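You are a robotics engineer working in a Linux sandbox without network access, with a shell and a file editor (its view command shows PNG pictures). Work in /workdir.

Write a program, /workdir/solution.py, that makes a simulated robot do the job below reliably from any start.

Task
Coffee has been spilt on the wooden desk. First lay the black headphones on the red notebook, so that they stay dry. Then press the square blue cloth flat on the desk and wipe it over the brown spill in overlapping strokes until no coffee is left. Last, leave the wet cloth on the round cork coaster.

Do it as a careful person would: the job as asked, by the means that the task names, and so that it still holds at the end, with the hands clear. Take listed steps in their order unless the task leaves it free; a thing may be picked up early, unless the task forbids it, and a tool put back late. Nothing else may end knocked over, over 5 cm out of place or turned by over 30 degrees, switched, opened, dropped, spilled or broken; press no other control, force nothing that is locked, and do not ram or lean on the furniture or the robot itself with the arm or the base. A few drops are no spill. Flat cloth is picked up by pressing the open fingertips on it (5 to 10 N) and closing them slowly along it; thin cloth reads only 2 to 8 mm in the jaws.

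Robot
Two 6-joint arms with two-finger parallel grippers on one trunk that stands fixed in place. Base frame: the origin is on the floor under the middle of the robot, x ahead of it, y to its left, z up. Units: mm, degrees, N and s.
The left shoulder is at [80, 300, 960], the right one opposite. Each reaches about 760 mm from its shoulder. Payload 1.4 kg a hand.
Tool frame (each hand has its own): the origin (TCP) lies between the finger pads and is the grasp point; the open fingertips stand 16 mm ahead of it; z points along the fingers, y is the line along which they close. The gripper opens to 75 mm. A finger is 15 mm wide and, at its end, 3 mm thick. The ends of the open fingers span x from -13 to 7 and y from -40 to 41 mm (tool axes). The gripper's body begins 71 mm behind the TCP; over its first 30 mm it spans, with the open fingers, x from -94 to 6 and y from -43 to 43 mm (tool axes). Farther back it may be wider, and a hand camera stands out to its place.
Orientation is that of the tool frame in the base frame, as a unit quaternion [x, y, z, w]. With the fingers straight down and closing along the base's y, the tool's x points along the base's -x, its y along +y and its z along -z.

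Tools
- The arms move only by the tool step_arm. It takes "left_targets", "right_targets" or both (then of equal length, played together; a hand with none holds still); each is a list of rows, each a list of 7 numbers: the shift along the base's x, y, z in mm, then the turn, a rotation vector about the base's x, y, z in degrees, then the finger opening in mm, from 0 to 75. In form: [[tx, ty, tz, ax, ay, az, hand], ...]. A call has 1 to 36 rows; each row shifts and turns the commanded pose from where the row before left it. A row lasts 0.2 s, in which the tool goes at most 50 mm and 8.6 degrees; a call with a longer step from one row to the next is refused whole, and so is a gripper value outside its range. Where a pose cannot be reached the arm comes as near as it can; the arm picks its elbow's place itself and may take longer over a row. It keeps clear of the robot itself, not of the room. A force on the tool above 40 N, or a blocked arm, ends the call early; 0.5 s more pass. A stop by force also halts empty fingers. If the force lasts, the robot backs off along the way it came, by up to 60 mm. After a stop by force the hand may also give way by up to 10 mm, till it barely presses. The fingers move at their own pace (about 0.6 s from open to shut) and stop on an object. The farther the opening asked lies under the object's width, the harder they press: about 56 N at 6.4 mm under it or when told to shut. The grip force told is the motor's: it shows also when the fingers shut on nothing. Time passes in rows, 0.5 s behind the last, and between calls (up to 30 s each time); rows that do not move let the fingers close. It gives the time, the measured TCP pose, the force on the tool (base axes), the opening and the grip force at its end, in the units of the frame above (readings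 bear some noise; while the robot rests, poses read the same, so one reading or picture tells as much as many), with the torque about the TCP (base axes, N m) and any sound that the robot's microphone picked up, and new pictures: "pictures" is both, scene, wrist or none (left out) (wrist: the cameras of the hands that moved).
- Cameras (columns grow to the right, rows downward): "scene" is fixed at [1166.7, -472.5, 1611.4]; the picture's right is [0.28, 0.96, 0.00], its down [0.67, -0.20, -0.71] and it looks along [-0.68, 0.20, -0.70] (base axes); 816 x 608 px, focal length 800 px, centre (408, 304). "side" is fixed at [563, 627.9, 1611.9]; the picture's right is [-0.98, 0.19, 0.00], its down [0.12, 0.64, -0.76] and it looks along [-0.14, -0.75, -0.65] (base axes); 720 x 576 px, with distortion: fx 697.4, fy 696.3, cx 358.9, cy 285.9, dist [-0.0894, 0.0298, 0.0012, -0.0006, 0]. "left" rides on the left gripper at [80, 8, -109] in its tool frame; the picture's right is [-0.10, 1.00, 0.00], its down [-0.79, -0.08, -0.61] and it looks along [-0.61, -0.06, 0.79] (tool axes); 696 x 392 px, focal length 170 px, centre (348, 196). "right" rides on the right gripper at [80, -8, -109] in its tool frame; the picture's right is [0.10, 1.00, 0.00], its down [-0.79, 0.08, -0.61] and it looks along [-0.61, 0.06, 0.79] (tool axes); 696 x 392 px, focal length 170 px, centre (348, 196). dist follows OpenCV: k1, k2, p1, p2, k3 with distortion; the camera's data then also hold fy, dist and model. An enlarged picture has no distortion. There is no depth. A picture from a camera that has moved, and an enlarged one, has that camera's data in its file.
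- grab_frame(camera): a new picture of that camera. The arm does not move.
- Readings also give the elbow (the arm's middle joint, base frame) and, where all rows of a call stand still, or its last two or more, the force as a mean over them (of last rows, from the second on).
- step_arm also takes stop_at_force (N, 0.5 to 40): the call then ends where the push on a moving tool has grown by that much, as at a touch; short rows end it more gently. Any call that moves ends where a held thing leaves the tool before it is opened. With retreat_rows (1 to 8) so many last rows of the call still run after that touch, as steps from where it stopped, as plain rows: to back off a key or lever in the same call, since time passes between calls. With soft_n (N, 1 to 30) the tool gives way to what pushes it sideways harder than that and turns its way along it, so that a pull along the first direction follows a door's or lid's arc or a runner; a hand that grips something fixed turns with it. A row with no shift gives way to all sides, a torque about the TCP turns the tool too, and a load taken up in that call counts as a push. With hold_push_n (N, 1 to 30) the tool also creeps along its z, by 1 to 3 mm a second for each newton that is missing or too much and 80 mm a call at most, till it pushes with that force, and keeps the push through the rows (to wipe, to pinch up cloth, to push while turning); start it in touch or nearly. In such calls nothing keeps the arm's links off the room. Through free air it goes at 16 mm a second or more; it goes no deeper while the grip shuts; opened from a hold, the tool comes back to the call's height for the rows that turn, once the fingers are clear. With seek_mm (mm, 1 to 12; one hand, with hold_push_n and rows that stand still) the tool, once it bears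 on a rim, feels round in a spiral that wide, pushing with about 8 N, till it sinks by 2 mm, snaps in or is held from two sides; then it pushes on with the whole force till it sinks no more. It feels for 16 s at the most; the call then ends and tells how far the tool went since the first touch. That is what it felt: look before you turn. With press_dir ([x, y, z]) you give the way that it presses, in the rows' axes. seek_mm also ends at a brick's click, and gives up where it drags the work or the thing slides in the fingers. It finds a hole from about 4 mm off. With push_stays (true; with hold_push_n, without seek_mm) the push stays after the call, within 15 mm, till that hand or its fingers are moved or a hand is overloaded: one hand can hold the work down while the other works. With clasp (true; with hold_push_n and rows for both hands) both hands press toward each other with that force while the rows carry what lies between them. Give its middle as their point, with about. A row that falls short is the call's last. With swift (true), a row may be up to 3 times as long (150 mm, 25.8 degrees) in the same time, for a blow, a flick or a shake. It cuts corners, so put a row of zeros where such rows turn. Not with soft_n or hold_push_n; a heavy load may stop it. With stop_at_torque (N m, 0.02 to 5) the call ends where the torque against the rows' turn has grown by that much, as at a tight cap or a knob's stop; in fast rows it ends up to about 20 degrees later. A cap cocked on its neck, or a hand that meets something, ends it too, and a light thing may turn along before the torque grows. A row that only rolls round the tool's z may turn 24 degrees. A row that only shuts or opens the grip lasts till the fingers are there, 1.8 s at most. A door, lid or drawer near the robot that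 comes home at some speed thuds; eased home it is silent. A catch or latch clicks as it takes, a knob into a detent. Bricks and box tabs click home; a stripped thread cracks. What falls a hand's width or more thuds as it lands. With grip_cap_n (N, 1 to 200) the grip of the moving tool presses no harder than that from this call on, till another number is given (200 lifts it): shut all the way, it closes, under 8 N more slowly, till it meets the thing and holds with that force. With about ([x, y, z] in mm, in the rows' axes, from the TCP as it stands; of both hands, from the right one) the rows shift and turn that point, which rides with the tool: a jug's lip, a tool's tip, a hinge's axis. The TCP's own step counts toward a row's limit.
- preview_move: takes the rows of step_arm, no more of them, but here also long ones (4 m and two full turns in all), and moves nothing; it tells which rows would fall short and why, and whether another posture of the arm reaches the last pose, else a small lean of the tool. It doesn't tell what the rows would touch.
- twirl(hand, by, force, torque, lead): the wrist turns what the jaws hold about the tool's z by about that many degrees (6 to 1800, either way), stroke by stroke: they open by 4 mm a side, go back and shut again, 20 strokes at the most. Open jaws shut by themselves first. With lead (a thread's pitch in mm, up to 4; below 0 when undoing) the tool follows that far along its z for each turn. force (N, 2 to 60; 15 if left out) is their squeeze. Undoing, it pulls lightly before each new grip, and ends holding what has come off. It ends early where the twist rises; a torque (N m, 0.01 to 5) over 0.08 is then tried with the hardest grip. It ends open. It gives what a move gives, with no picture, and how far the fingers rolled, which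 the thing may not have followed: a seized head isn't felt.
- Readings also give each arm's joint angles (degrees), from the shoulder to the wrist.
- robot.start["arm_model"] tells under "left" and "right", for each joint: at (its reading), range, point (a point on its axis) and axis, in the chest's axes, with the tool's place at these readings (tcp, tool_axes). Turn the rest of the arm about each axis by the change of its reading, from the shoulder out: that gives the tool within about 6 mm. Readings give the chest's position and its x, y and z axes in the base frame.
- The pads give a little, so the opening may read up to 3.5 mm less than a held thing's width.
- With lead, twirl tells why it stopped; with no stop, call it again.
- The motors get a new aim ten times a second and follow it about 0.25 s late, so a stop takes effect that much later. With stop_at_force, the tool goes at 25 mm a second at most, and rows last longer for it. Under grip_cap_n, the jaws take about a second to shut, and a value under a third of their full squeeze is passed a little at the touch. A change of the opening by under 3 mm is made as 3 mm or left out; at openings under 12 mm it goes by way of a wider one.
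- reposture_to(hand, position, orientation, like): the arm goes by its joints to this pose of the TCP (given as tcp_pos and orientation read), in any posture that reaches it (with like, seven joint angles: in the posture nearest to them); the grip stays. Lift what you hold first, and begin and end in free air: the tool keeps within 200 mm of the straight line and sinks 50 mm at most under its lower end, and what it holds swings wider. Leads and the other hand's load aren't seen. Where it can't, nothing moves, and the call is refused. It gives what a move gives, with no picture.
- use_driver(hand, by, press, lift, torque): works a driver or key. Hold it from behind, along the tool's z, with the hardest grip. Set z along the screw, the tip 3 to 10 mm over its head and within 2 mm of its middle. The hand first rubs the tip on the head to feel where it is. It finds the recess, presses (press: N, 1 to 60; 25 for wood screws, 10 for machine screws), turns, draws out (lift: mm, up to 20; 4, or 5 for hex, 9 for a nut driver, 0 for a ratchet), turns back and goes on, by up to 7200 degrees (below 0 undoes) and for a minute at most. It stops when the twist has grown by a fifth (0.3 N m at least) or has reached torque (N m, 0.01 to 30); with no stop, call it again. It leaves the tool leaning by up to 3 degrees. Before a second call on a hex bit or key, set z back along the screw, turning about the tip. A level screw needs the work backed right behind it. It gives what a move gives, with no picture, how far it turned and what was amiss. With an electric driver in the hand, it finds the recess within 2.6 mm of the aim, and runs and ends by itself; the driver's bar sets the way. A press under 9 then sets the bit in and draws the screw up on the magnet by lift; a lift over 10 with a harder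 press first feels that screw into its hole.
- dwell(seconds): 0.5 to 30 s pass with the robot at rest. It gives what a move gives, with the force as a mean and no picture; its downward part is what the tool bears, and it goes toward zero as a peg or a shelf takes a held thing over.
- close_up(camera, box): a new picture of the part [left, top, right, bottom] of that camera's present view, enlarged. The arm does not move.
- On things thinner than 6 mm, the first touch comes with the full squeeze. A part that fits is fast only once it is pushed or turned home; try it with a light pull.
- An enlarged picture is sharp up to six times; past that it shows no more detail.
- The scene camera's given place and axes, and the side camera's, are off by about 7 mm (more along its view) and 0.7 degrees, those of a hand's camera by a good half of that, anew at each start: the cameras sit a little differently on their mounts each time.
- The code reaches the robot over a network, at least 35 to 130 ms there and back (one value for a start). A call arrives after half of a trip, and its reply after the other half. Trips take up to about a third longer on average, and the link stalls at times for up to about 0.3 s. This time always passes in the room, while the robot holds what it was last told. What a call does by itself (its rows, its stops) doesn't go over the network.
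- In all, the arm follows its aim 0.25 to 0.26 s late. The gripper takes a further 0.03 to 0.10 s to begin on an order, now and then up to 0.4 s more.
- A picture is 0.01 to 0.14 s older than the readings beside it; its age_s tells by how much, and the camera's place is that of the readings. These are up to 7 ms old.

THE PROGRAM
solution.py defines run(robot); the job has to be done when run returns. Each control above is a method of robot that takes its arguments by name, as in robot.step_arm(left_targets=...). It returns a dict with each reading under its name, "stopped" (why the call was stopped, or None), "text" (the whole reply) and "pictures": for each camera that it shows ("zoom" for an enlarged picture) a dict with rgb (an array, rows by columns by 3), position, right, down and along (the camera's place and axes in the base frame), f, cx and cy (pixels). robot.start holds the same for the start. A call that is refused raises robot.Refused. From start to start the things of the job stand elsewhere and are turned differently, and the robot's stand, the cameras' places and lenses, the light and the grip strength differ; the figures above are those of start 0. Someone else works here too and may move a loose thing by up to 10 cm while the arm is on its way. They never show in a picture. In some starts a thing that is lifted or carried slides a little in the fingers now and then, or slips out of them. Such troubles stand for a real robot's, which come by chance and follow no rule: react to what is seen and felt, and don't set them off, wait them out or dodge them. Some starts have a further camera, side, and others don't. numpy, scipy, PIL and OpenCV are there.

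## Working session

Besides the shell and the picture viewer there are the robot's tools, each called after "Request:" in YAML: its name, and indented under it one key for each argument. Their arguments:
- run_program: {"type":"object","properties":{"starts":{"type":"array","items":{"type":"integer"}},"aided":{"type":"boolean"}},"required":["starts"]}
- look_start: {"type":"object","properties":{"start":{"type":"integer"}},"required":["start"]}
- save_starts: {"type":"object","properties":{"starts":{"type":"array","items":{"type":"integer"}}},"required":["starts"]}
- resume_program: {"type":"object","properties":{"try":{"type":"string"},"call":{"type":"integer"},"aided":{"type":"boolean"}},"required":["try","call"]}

Start 0 reads:
time: 0.0
left_tcp_pos: [306.5, 300.4, 1013.8]
left_orientation: [0.004, 1.0, 0.004, 0.003]
left_ft_force: [0.0, -0.1, 0.7]
left_moment: [0.0, -0.02, 0.0]
left_finger_gap: 75.1
left_grasp_force: 0.2
left_joint angles: [0.2, 4.1, 0.0, 92.6, 83.0, 90.4, -0.2]
left_elbow: [99.0, 300.0, 1223.2]
right_tcp_pos: [182.4, -524.4, 1010.7]
right_orientation: [0.003, 1.0, -0.005, -0.004]
right_ft_force: [-0.2, -0.3, 0.3]
right_moment: [-0.04, -0.01, -0.02]
right_finger_gap: 75.1
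right_grasp_force: 0.1
right_joint angles: [-53.0, 1.7, 0.0, 96.0, 82.1, 90.7, -52.6]
right_elbow: [76.8, -322.1, 1223.9]
chest position: [-0.0, -0.0, 960.2]
chest axes: [[1.0, -0.0002, 0.0], [0.0002, 1.0, 0.0], [0.0, 0.0, 1.0]]
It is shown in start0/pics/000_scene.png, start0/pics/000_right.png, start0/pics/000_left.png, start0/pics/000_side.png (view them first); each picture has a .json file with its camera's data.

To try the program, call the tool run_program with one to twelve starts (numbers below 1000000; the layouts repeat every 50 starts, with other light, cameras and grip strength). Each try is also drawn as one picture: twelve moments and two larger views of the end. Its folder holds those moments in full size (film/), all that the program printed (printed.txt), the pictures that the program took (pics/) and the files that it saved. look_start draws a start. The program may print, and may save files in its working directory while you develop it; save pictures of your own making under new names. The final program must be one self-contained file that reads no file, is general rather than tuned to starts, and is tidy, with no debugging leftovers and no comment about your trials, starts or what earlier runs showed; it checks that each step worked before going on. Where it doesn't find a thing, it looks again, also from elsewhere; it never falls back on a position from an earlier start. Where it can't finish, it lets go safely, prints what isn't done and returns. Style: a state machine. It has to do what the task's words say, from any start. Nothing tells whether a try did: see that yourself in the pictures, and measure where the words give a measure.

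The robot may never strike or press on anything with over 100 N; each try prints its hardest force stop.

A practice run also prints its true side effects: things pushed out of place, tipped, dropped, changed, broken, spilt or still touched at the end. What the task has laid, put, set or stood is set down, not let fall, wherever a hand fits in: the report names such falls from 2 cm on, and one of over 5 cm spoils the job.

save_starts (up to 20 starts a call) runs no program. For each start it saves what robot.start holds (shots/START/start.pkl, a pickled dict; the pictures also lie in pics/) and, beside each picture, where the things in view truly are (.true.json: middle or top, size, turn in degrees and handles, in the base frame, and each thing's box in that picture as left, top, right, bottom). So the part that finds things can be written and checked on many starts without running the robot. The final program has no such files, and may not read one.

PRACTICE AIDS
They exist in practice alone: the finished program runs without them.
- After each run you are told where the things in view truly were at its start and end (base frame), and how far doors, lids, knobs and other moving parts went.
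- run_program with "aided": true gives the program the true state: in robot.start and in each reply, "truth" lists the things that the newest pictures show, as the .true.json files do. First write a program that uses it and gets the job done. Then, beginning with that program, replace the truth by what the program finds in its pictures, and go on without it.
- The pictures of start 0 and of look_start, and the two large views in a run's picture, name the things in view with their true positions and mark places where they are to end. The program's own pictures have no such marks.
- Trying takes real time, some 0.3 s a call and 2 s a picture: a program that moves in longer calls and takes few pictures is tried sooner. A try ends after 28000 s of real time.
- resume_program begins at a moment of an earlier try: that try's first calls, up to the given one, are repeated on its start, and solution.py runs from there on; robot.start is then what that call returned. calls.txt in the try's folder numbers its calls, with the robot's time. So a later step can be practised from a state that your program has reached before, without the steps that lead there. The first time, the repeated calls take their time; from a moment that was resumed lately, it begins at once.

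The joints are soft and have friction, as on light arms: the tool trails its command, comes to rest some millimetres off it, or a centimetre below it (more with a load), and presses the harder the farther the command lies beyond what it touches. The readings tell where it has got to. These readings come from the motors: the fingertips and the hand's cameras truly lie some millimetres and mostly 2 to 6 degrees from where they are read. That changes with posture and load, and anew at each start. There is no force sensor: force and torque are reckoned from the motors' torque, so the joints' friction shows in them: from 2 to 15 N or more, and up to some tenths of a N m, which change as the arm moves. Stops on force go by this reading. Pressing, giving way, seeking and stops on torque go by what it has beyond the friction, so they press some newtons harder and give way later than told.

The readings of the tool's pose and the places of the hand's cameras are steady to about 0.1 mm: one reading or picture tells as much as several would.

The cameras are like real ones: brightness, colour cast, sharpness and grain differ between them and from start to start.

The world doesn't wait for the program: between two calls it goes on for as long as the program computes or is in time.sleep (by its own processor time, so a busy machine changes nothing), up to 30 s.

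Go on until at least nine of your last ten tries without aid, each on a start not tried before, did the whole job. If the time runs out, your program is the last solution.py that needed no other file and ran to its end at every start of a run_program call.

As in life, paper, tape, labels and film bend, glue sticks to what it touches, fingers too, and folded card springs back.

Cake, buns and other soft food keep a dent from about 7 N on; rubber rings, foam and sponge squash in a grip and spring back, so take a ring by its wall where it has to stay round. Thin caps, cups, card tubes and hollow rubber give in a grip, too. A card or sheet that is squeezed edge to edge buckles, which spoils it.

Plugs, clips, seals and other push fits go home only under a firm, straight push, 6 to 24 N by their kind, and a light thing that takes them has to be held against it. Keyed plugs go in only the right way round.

```bash
cd /workdir; ls -laR . | head -50; cat start0/pics/*.json; nproc; free -g; python3 -V; pip list 2>/dev/null
```

```text
.:
total 16
drwxr-xr-x  4 agent agent 4096 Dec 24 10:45 .
drwxr-xr-x 22 root  root  4096 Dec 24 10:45 ..
drwxr-xr-x  2 agent agent 4096 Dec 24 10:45 pics
drwxr-xr-x  3 agent agent 4096 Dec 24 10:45 start0

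./pics:
total 8
drwxr-xr-x 2 agent agent 4096 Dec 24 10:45 .
drwxr-xr-x 4 agent agent 4096 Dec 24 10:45 ..

./start0:
total 12
drwxr-xr-x 3 agent agent 4096 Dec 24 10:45 .
drwxr-xr-x 4 agent agent 4096 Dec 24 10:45 ..
drwxr-xr-x 2 agent agent 4096 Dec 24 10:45 pics

./start0/pics:
total 2200
drwxr-xr-x 2 agent agent   4096 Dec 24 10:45 .
drwxr-xr-x 3 agent agent   4096 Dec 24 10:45 ..
-rw-r--r-- 1 agent agent    197 Jan  1  1970 000_left.json
-rw-r--r-- 1 agent agent 393878 Jan  1  1970 000_left.png
-rw-r--r-- 1 agent agent    194 Jan  1  1970 000_right.json
-rw-r--r-- 1 agent agent 399638 Jan  1  1970 000_right.png
-rw-r--r-- 1 agent agent    197 Jan  1  1970 000_scene.json
-rw-r--r-- 1 agent agent 722535 Jan  1  1970 000_scene.png
-rw-r--r-- 1 agent agent    274 Jan  1  1970 000_side.json
-rw-r--r-- 1 agent agent 701524 Jan  1  1970 000_side.png
{"position": [224.9, 307.4, 1122.8], "right": [0.1061, 0.9943, 0.0099], "down": [0.7823, -0.0896, 0.6164], "along": [0.6137, -0.0577, -0.7874], "f": 170.4, "cx": 348.0, "cy": 196.0, "age_s": 0.053}{"position": [103.1, -531.1, 1119.4], "right": [-0.089, 0.996, -0.0087], "down": [0.791, 0.0759, 0.607], "along": [0.6053, 0.0471, -0.7946], "f": 170.4, "cx": 348.0, "cy": 196.0, "age_s": 0.028}{"position": [1166.7, -472.5, 1611.4], "right": [0.2821, 0.9594, 0.0], "down": [0.6719, -0.1975, -0.7138], "along": [-0.6848, 0.2013, -0.7003], "f": 800.4, "cx": 408.0, "cy": 304.0, "age_s": 0.098}{"position": [563.0, 627.9, 1611.9], "right": [-0.9821, 0.1884, 0.0], "down": [0.1219, 0.6352, -0.7627], "along": [-0.1437, -0.749, -0.6468], "f": 697.4, "cx": 358.9, "cy": 285.9, "fy": 696.3, "dist": [-0.0894, 0.0298, 0.0012, -0.0006, 0], "model": "radial", "age_s": 0.094}2
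               total        used        free      shared  buff/cache   available
Mem:               3           0           3           0           0           3
Swap:              0           0           0
Python 3.13.15
```

View /workdir/start0/pics/000_scene.png

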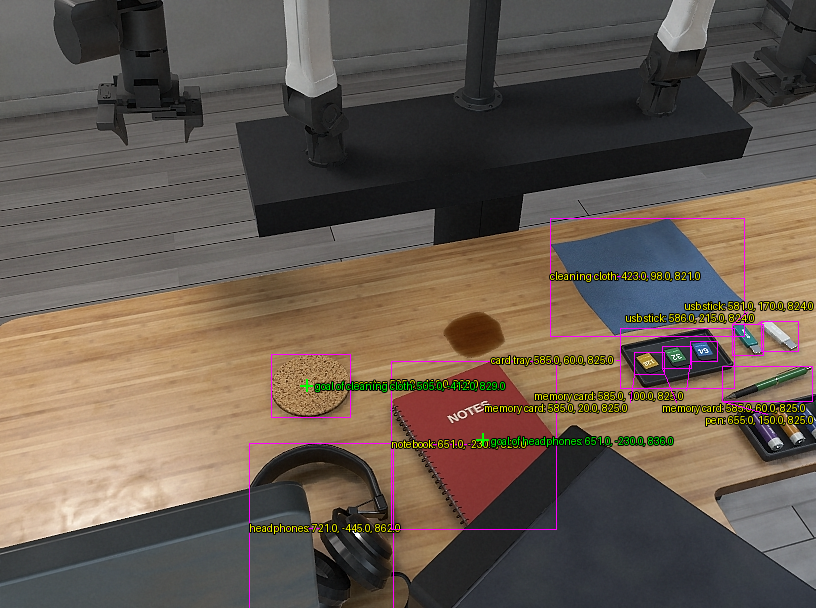

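View /workdir/start0/pics/000_right.png

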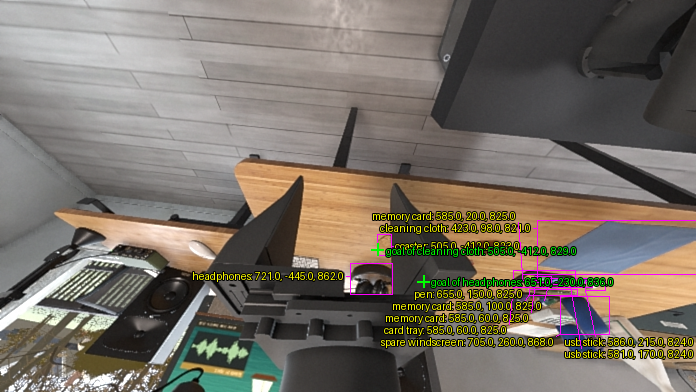

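View /workdir/start0/pics/000_left.png

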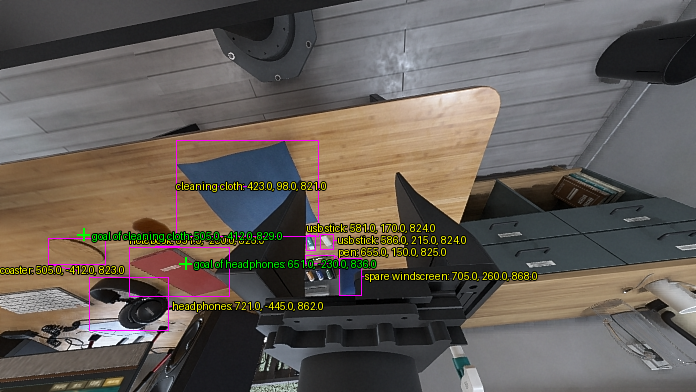

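View /workdir/start0/pics/000_side.png

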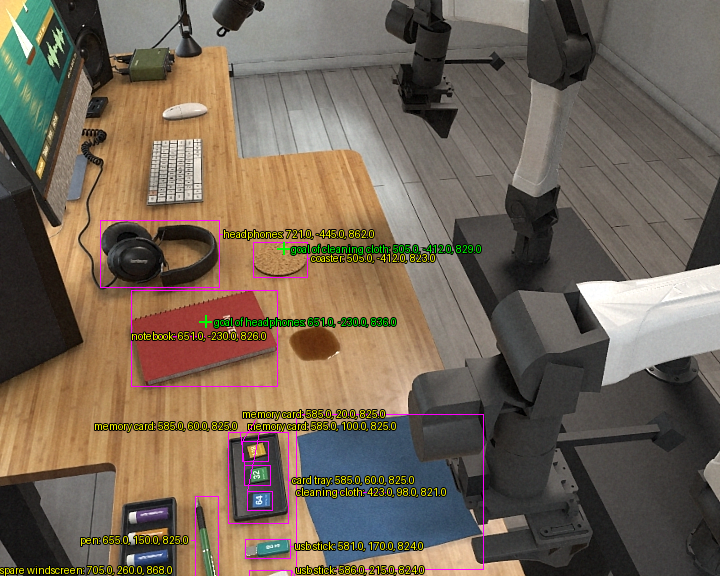

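Request:
save_starts:
  starts: [0,1,2,3,4,5,6,7,8,9,10,11,12,13,14,15,16,17,18,19]

```text
shots/0: start.pkl, pics/000_scene.true.json, pics/000_right.true.json, pics/000_left.true.json, pics/000_side.true.json
shots/1: start.pkl, pics/000_scene.true.json, pics/000_right.true.json, pics/000_left.true.json, pics/000_side.true.json
shots/2: start.pkl, pics/000_scene.true.json, pics/000_right.true.json, pics/000_left.true.json, pics/000_side.true.json
shots/3: start.pkl, pics/000_scene.true.json, pics/000_right.true.json, pics/000_left.true.json, pics/000_side.true.json
shots/4: start.pkl, pics/000_scene.true.json, pics/000_right.true.json, pics/000_left.true.json, pics/000_side.true.json
shots/5: start.pkl, pics/000_scene.true.json, pics/000_right.true.json, pics/000_left.true.json, pics/000_side.true.json
shots/6: start.pkl, pics/000_scene.true.json, pics/000_right.true.json, pics/000_left.true.json, pics/000_side.true.json
shots/7: start.pkl, pics/000_scene.true.json, pics/000_right.true.json, pics/000_left.true.json, pics/000_side.true.json
shots/8: start.pkl, pics/000_scene.true.json, pics/000_right.true.json, pics/000_left.true.json, pics/000_side.true.json
shots/9: start.pkl, pics/000_scene.true.json, pics/000_right.true.json, pics/000_left.true.json, pics/000_side.true.json
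shots/10: start.pkl, pics/000_scene.true.json, pics/000_right.true.json, pics/000_left.true.json, pics/000_side.true.json
shots/11: start.pkl, pics/000_scene.true.json, pics/000_right.true.json, pics/000_left.true.json, pics/000_side.true.json
shots/12: start.pkl, pics/000_scene.true.json, pics/000_right.true.json, pics/000_left.true.json, pics/000_side.true.json
shots/13: start.pkl, pics/000_scene.true.json, pics/000_right.true.json, pics/000_left.true.json, pics/000_side.true.json
shots/14: start.pkl, pics/000_scene.true.json, pics/000_right.true.json, pics/000_left.true.json, pics/000_side.true.json
shots/15: start.pkl, pics/000_scene.true.json, pics/000_right.true.json, pics/000_left.true.json, pics/000_side.true.json
shots/16: start.pkl, pics/000_scene.true.json, pics/000_right.true.json, pics/000_left.true.json, pics/000_side.true.json
shots/17: start.pkl, pics/000_scene.true.json, pics/000_right.true.json, pics/000_left.true.json, pics/000_side.true.json
shots/18: start.pkl, pics/000_scene.true.json, pics/000_right.true.json, pics/000_left.true.json, pics/000_side.true.json
shots/19: start.pkl, pics/000_scene.true.json, pics/000_right.true.json, pics/000_left.true.json, pics/000_side.true.json
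```

```bash
cd /workdir; ls shots/0 shots/0/pics; cat shots/0/pics/000_scene.true.json; echo; cat shots/0/pics/000_side.true.json; python3 -c "
import pickle
d=pickle.load(open('shots/0/start.pkl','rb'))
for k,v in d.items():
    if k=='pictures':
        for c,p in v.items(): print(c,{a:(b if a!='rgb' else b.shape) for a,b in p.items()})
    else: print(k,':',v)
import cv2,scipy,numpy; print(cv2.__version__,scipy.__version__,numpy.__version__)
"; python3 -c "import matplotlib; print(matplotlib.__version__)"; python3 -c "import sklearn"; python3 -c "import torch"
```

```text
shots/0:
pics
start.pkl

shots/0/pics:
000_left.json
000_left.png
000_left.true.json
000_right.json
000_right.png
000_right.true.json
000_scene.json
000_scene.png
000_scene.true.json
000_side.json
000_side.png
000_side.true.json
{"time_s": 0.0, "things": [{"name": "headphones", "centre": [721.0, -445.0, 862.0], "size": [160.0, 204.0, 83.0], "yaw": -90.0, "tilt": 3, "foot_top_z": [814.0, 910.0], "box": [249, 443, 393, 608]}, {"name": "notebook", "centre": [651.0, -230.0, 826.0], "size": [155.0, 210.0, 13.0], "yaw": 101.0, "tilt": 0, "foot_top_z": [820.0, 833.0], "box": [391, 361, 556, 529]}, {"name": "cleaning cloth", "centre": [423.0, 98.0, 821.0], "corners": [[525.0, 1.0, 821.0], [512.0, 208.0, 822.0], [313.0, 198.0, 821.0], [326.0, -9.0, 821.0]], "top_z": 822.0, "own_corners": [[313.0, 198.0, 821.0], [326.0, -9.0, 821.0], [525.0, 1.0, 821.0], [512.0, 208.0, 822.0]], "lies_open": 1.0, "box": [550, 218, 744, 336]}, {"name": "coaster", "centre": [505.0, -412.0, 823.0], "size": [100.0, 100.0, 6.0], "yaw": -52.0, "tilt": 0, "foot_top_z": [820.0, 826.0], "box": [271, 354, 350, 417]}, {"name": "usb stick", "centre": [586.0, 215.0, 824.0], "size": [17.0, 53.0, 8.0], "yaw": -78.0, "tilt": 0, "foot_top_z":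 [820.0, 828.0], "box": [761, 321, 798, 351]}, {"name": "usb stick", "centre": [581.0, 170.0, 824.0], "size": [17.0, 53.0, 8.0], "yaw": -90.0, "tilt": 0, "foot_top_z": [820.0, 828.0], "box": [732, 324, 763, 355]}, {"name": "memory card", "centre": [585.0, 100.0, 825.0], "size": [24.0, 32.0, 2.0], "yaw": -96.0, "tilt": 0, "foot_top_z": [824.0, 826.0], "box": [690, 341, 717, 361]}, {"name": "memory card", "centre": [585.0, 60.0, 825.0], "size": [24.0, 32.0, 2.0], "yaw": -89.0, "tilt": 0, "foot_top_z": [824.0, 826.0], "box": [662, 346, 691, 368]}, {"name": "card tray", "centre": [585.0, 60.0, 825.0], "size": [130.0, 70.0, 10.0], "yaw": -90.0, "tilt": 0, "foot_top_z": [820.0, 830.0], "box": [620, 328, 734, 388]}, {"name": "pen", "centre": [655.0, 150.0, 825.0], "size": [142.0, 12.0, 10.0], "yaw": -83.0, "tilt": 0, "foot_top_z": [820.0, 830.0], "box": [722, 366, 812, 401]}, {"name": "spare windscreen", "centre": [705.0, 260.0, 868.0], "size": [64.0, 61.0, 95.0], "yaw": -90.0, "tilt": 0, "foot_top_z": [820.0, 915.0]}, {"name": "memory card", "centre": [585.0, 20.0, 825.0], "size": [24.0, 32.0, 2.0], "yaw": -82.0, "tilt": 0, "foot_top_z": [824.0, 826.0], "box": [634, 352, 664, 374]}]}
{"time_s": 0.0, "things": [{"name": "headphones", "centre": [721.0, -445.0, 862.0], "size": [160.0, 204.0, 83.0], "yaw": -90.0, "tilt": 3, "foot_top_z": [814.0, 910.0], "box": [100, 220, 219, 287]}, {"name": "notebook", "centre": [651.0, -230.0, 826.0], "size": [155.0, 210.0, 13.0], "yaw": 101.0, "tilt": 0, "foot_top_z": [820.0, 833.0], "box": [131, 290, 277, 386]}, {"name": "cleaning cloth", "centre": [423.0, 98.0, 821.0], "corners": [[525.0, 1.0, 821.0], [512.0, 208.0, 822.0], [313.0, 198.0, 821.0], [326.0, -9.0, 821.0]], "top_z": 822.0, "own_corners": [[313.0, 198.0, 821.0], [326.0, -9.0, 821.0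], [525.0, 1.0, 821.0], [512.0, 208.0, 822.0]], "lies_open": 1.0, "box": [296, 414, 483, 569]}, {"name": "coaster", "centre": [505.0, -412.0, 823.0], "size": [100.0, 100.0, 6.0], "yaw": -52.0, "tilt": 0, "foot_top_z": [820.0, 826.0], "box": [253, 242, 307, 277]}, {"name": "usb stick", "centre": [586.0, 215.0, 824.0], "size": [17.0, 53.0, 8.0], "yaw": -78.0, "tilt": 0, "foot_top_z": [820.0, 828.0], "box": [249, 570, 291, 585]}, {"name": "usb stick", "centre": [581.0, 170.0, 824.0], "size": [17.0, 53.0, 8.0], "yaw": -90.0, "tilt": 0, "foot_top_z": [820.0, 828.0], "box": [245, 539, 290, 558]}, {"name": "memory card", "centre": [585.0, 100.0, 825.0], "size": [24.0, 32.0, 2.0], "yaw": -96.0, "tilt": 0, "foot_top_z": [824.0, 826.0], "box": [247, 491, 272, 510]}, {"name": "memory card", "centre": [585.0, 60.0, 825.0], "size": [24.0, 32.0, 2.0], "yaw": -89.0, "tilt": 0, "foot_top_z": [824.0, 826.0], "box": [244, 465, 270, 485]}, {"name": "card tray", "centre": [585.0, 60.0, 825.0], "size": [130.0, 70.0, 10.0], "yaw": -90.0, "tilt": 0, "foot_top_z": [820.0, 830.0], "box": [228, 432, 288, 523]}, {"name": "pen", "centre": [655.0, 150.0, 825.0], "size": [142.0, 12.0, 10.0], "yaw": -83.0, "tilt": 0, "foot_top_z": [820.0, 830.0], "box": [195, 496, 218, 585]}, {"name": "spare windscreen", "centre": [705.0, 260.0, 868.0], "size": [64.0, 61.0, 95.0], "yaw": -90.0, "tilt": 0, "foot_top_z": [820.0, 915.0], "box": [139, 579, 169, 584]}, {"name": "memory card", "centre": [585.0, 20.0, 825.0], "size": [24.0, 32.0, 2.0], "yaw": -82.0, "tilt": 0, "foot_top_z": [824.0, 826.0], "box": [242, 441, 268, 461]}]}stopped : None
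text : time: 0.0
left_tcp_pos: [306.5, 300.4, 1013.8]
left_orientation: [0.004, 1.0, 0.004, 0.003]
left_ft_force: [0.0, -0.1, 0.7]
left_moment: [0.0, -0.02, 0.0]
left_finger_gap: 75.1
left_grasp_force: 0.2
left_joint angles: [0.2, 4.1, 0.0, 92.6, 83.0, 90.4, -0.2]
left_elbow: [99.0, 300.0, 1223.2]
right_tcp_pos: [182.4, -524.4, 1010.7]
right_orientation: [0.003, 1.0, -0.005, -0.004]
right_ft_force: [-0.2, -0.3, 0.3]
right_moment: [-0.04, -0.01, -0.02]
right_finger_gap: 75.1
right_grasp_force: 0.1
right_joint angles: [-53.0, 1.7, 0.0, 96.0, 82.1, 90.7, -52.6]
right_elbow: [76.8, -322.1, 1223.9]
chest position: [-0.0, -0.0, 960.2]
chest axes: [[1.0, -0.0002, 0.0], [0.0002, 1.0, 0.0], [0.0, 0.0, 1.0]]
time : 0.0
left_tcp_pos : [306.5, 300.4, 1013.8]
left_orientation : [0.004, 1.0, 0.004, 0.003]
left_ft_force : [0.0, -0.1, 0.7]
left_moment : [0.0, -0.02, 0.0]
left_finger_gap : 75.1
left_grasp_force : 0.2
left_joint angles : [0.2, 4.1, 0.0, 92.6, 83.0, 90.4, -0.2]
left_elbow : [99.0, 300.0, 1223.2]
right_tcp_pos : [182.4, -524.4, 1010.7]
right_orientation : [0.003, 1.0, -0.005, -0.004]
right_ft_force : [-0.2, -0.3, 0.3]
right_moment : [-0.04, -0.01, -0.02]
right_finger_gap : 75.1
right_grasp_force : 0.1
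right_joint angles : [-53.0, 1.7, 0.0, 96.0, 82.1, 90.7, -52.6]
right_elbow : [76.8, -322.1, 1223.9]
chest position : [-0.0, -0.0, 960.2]
chest axes : [[1.0, -0.0002, 0.0], [0.0002, 1.0, 0.0], [0.0, 0.0, 1.0]]
scene {'position': array([1166.7, -472.5, 1611.4]), 'right': array([0.2821, 0.9594, 0.    ]), 'down': array([ 0.6719, -0.1975, -0.7138]), 'along': array([-0.6848,  0.2013, -0.7003]), 'f': 800.4, 'cx': 408.0, 'cy': 304.0, 'age_s': 0.098, 'rgb': (608, 816, 3)}
right {'position': array([ 103.1, -531.1, 1119.4]), 'right': array([-0.089 ,  0.996 , -0.0087]), 'down': array([0.791 , 0.0759, 0.607 ]), 'along': array([ 0.6053,  0.0471, -0.7946]), 'f': 170.4, 'cx': 348.0, 'cy': 196.0, 'age_s': 0.028, 'rgb': (392, 696, 3)}
left {'position': array([ 224.9,  307.4, 1122.8]), 'right': array([0.1061, 0.9943, 0.0099]), 'down': array([ 0.7823, -0.0896,  0.6164]), 'along': array([ 0.6137, -0.0577, -0.7874]), 'f': 170.4, 'cx': 348.0, 'cy': 196.0, 'age_s': 0.053, 'rgb': (392, 696, 3)}
side {'position': array([ 563. ,  627.9, 1611.9]), 'right': array([-0.9821,  0.1884,  0.    ]), 'down': array([ 0.1219,  0.6352, -0.7627]), 'along': array([-0.1437, -0.749 , -0.6468]), 'f': 697.4, 'cx': 358.9, 'cy': 285.9, 'fy': 696.3, 'dist': array([-0.0894,  0.0298,  0.0012, -0.0006,  0.    ]), 'model': 'radial', 'age_s': 0.094, 'rgb': (576, 720, 3)}
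arm_model : {'left': {'at': [0.22, 4.08, 0.0, 92.63, 83.02, 90.43, -0.2], 'range': [[-148.0, 173.0], [-88.0, 118.0], [0.0, 0.0], [2.0, 175.0], [-88.0, 88.0], [2.0, 178.0], [-118.0, 118.0]], 'point': [[60.0, 300.0, -40.9], [80.0, 299.9, 0.0], [80.0, 299.9, 0.0], [98.8, 299.8, 263.3], [349.1, 298.9, 294.3], [389.0, 298.8, 220.5], [349.6, 299.2, 185.0]], 'axis': [[0.0, 0.0, -1.0], [0.0038, 1.0, 0.0], [0.0, 0.0, 0.0], [0.0038, 1.0, 0.0], [0.0038, 1.0, 0.0], [1.0, -0.0038, 0.0048], [-0.0048, -0.0075, 1.0]], 'slides': [False, False, False, False, False, False, False], 'tcp': [306.3, 300.5, 53.8], 'tool_axes': [[-1.0, 0.0073, -0.0048], [0.0073, 0.9999, 0.0076], [0.0048, 0.0075, -1.0]]}, 'right': {'at': [-53.01, 1.68, 0.0, 96.02, 82.06, 90.7, -52.62], 'range': [[-148.0, 173.0], [-88.0, 118.0], [0.0, 0.0], [2.0, 175.0], [-88.0, 88.0], [2.0, 178.0], [-118.0, 118.0]], 'point': [[60.0, -300.0, -40.9], [72.1, -316.0, 0.0], [72.1, -316.0, 0.0], [76.7, -322.1, 263.9], [227.6, -522.5, 290.5], [251.6, -554.3, 216.7], [227.5, -523.1, 181.2]], 'axis': [[0.0, 0.0, 1.0], [0.7987, 0.6017, 0.0], [0.0, 0.0, 0.0], [0.7987, 0.6017, 0.0], [0.7987, 0.6017, 0.0], [-0.6017, 0.7987, -0.0042], [-0.0072, -0.0107, -0.9999]], 'slides': [False, False, False, False, False, False, False], 'tcp': [182.6, -524.2, 50.6], 'tool_axes': [[-1.0, 0.0068, 0.0071], [0.0067, 0.9999, -0.0108], [-0.0072, -0.0107, -0.9999]]}}
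4.12.0 1.16.1 2.3.5Traceback (most recent call last):
  File "<string>", line 1, in <module>
    import matplotlib; print(matplotlib.__version__)
    ^^^^^^^^^^^^^^^^^
ModuleNotFoundError: No module named 'matplotlib'
Traceback (most recent call last):
  File "<string>", line 1, in <module>
    import sklearn
ModuleNotFoundError: No module named 'sklearn'
Traceback (most recent call last):
  File "<string>", line 1, in <module>
    import torch
ModuleNotFoundError: No module named 'torch'
```

Request:
save_starts:
  starts: [20,21,22,23,24,25,26,27,28,29]

```text
shots/20: start.pkl, pics/000_scene.true.json, pics/000_right.true.json, pics/000_left.true.json, pics/000_side.true.json
shots/21: start.pkl, pics/000_scene.true.json, pics/000_right.true.json, pics/000_left.true.json, pics/000_side.true.json
shots/22: start.pkl, pics/000_scene.true.json, pics/000_right.true.json, pics/000_left.true.json, pics/000_side.true.json
shots/23: start.pkl, pics/000_scene.true.json, pics/000_right.true.json, pics/000_left.true.json, pics/000_side.true.json
shots/24: start.pkl, pics/000_scene.true.json, pics/000_right.true.json, pics/000_left.true.json, pics/000_side.true.json
shots/25: start.pkl, pics/000_scene.true.json, pics/000_right.true.json, pics/000_left.true.json, pics/000_side.true.json
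shots/26: start.pkl, pics/000_scene.true.json, pics/000_right.true.json, pics/000_left.true.json, pics/000_side.true.json
shots/27: start.pkl, pics/000_scene.true.json, pics/000_right.true.json, pics/000_left.true.json, pics/000_side.true.json
shots/28: start.pkl, pics/000_scene.true.json, pics/000_right.true.json, pics/000_left.true.json, pics/000_side.true.json
shots/29: start.pkl, pics/000_scene.true.json, pics/000_right.true.json, pics/000_left.true.json, pics/000_side.true.json
```

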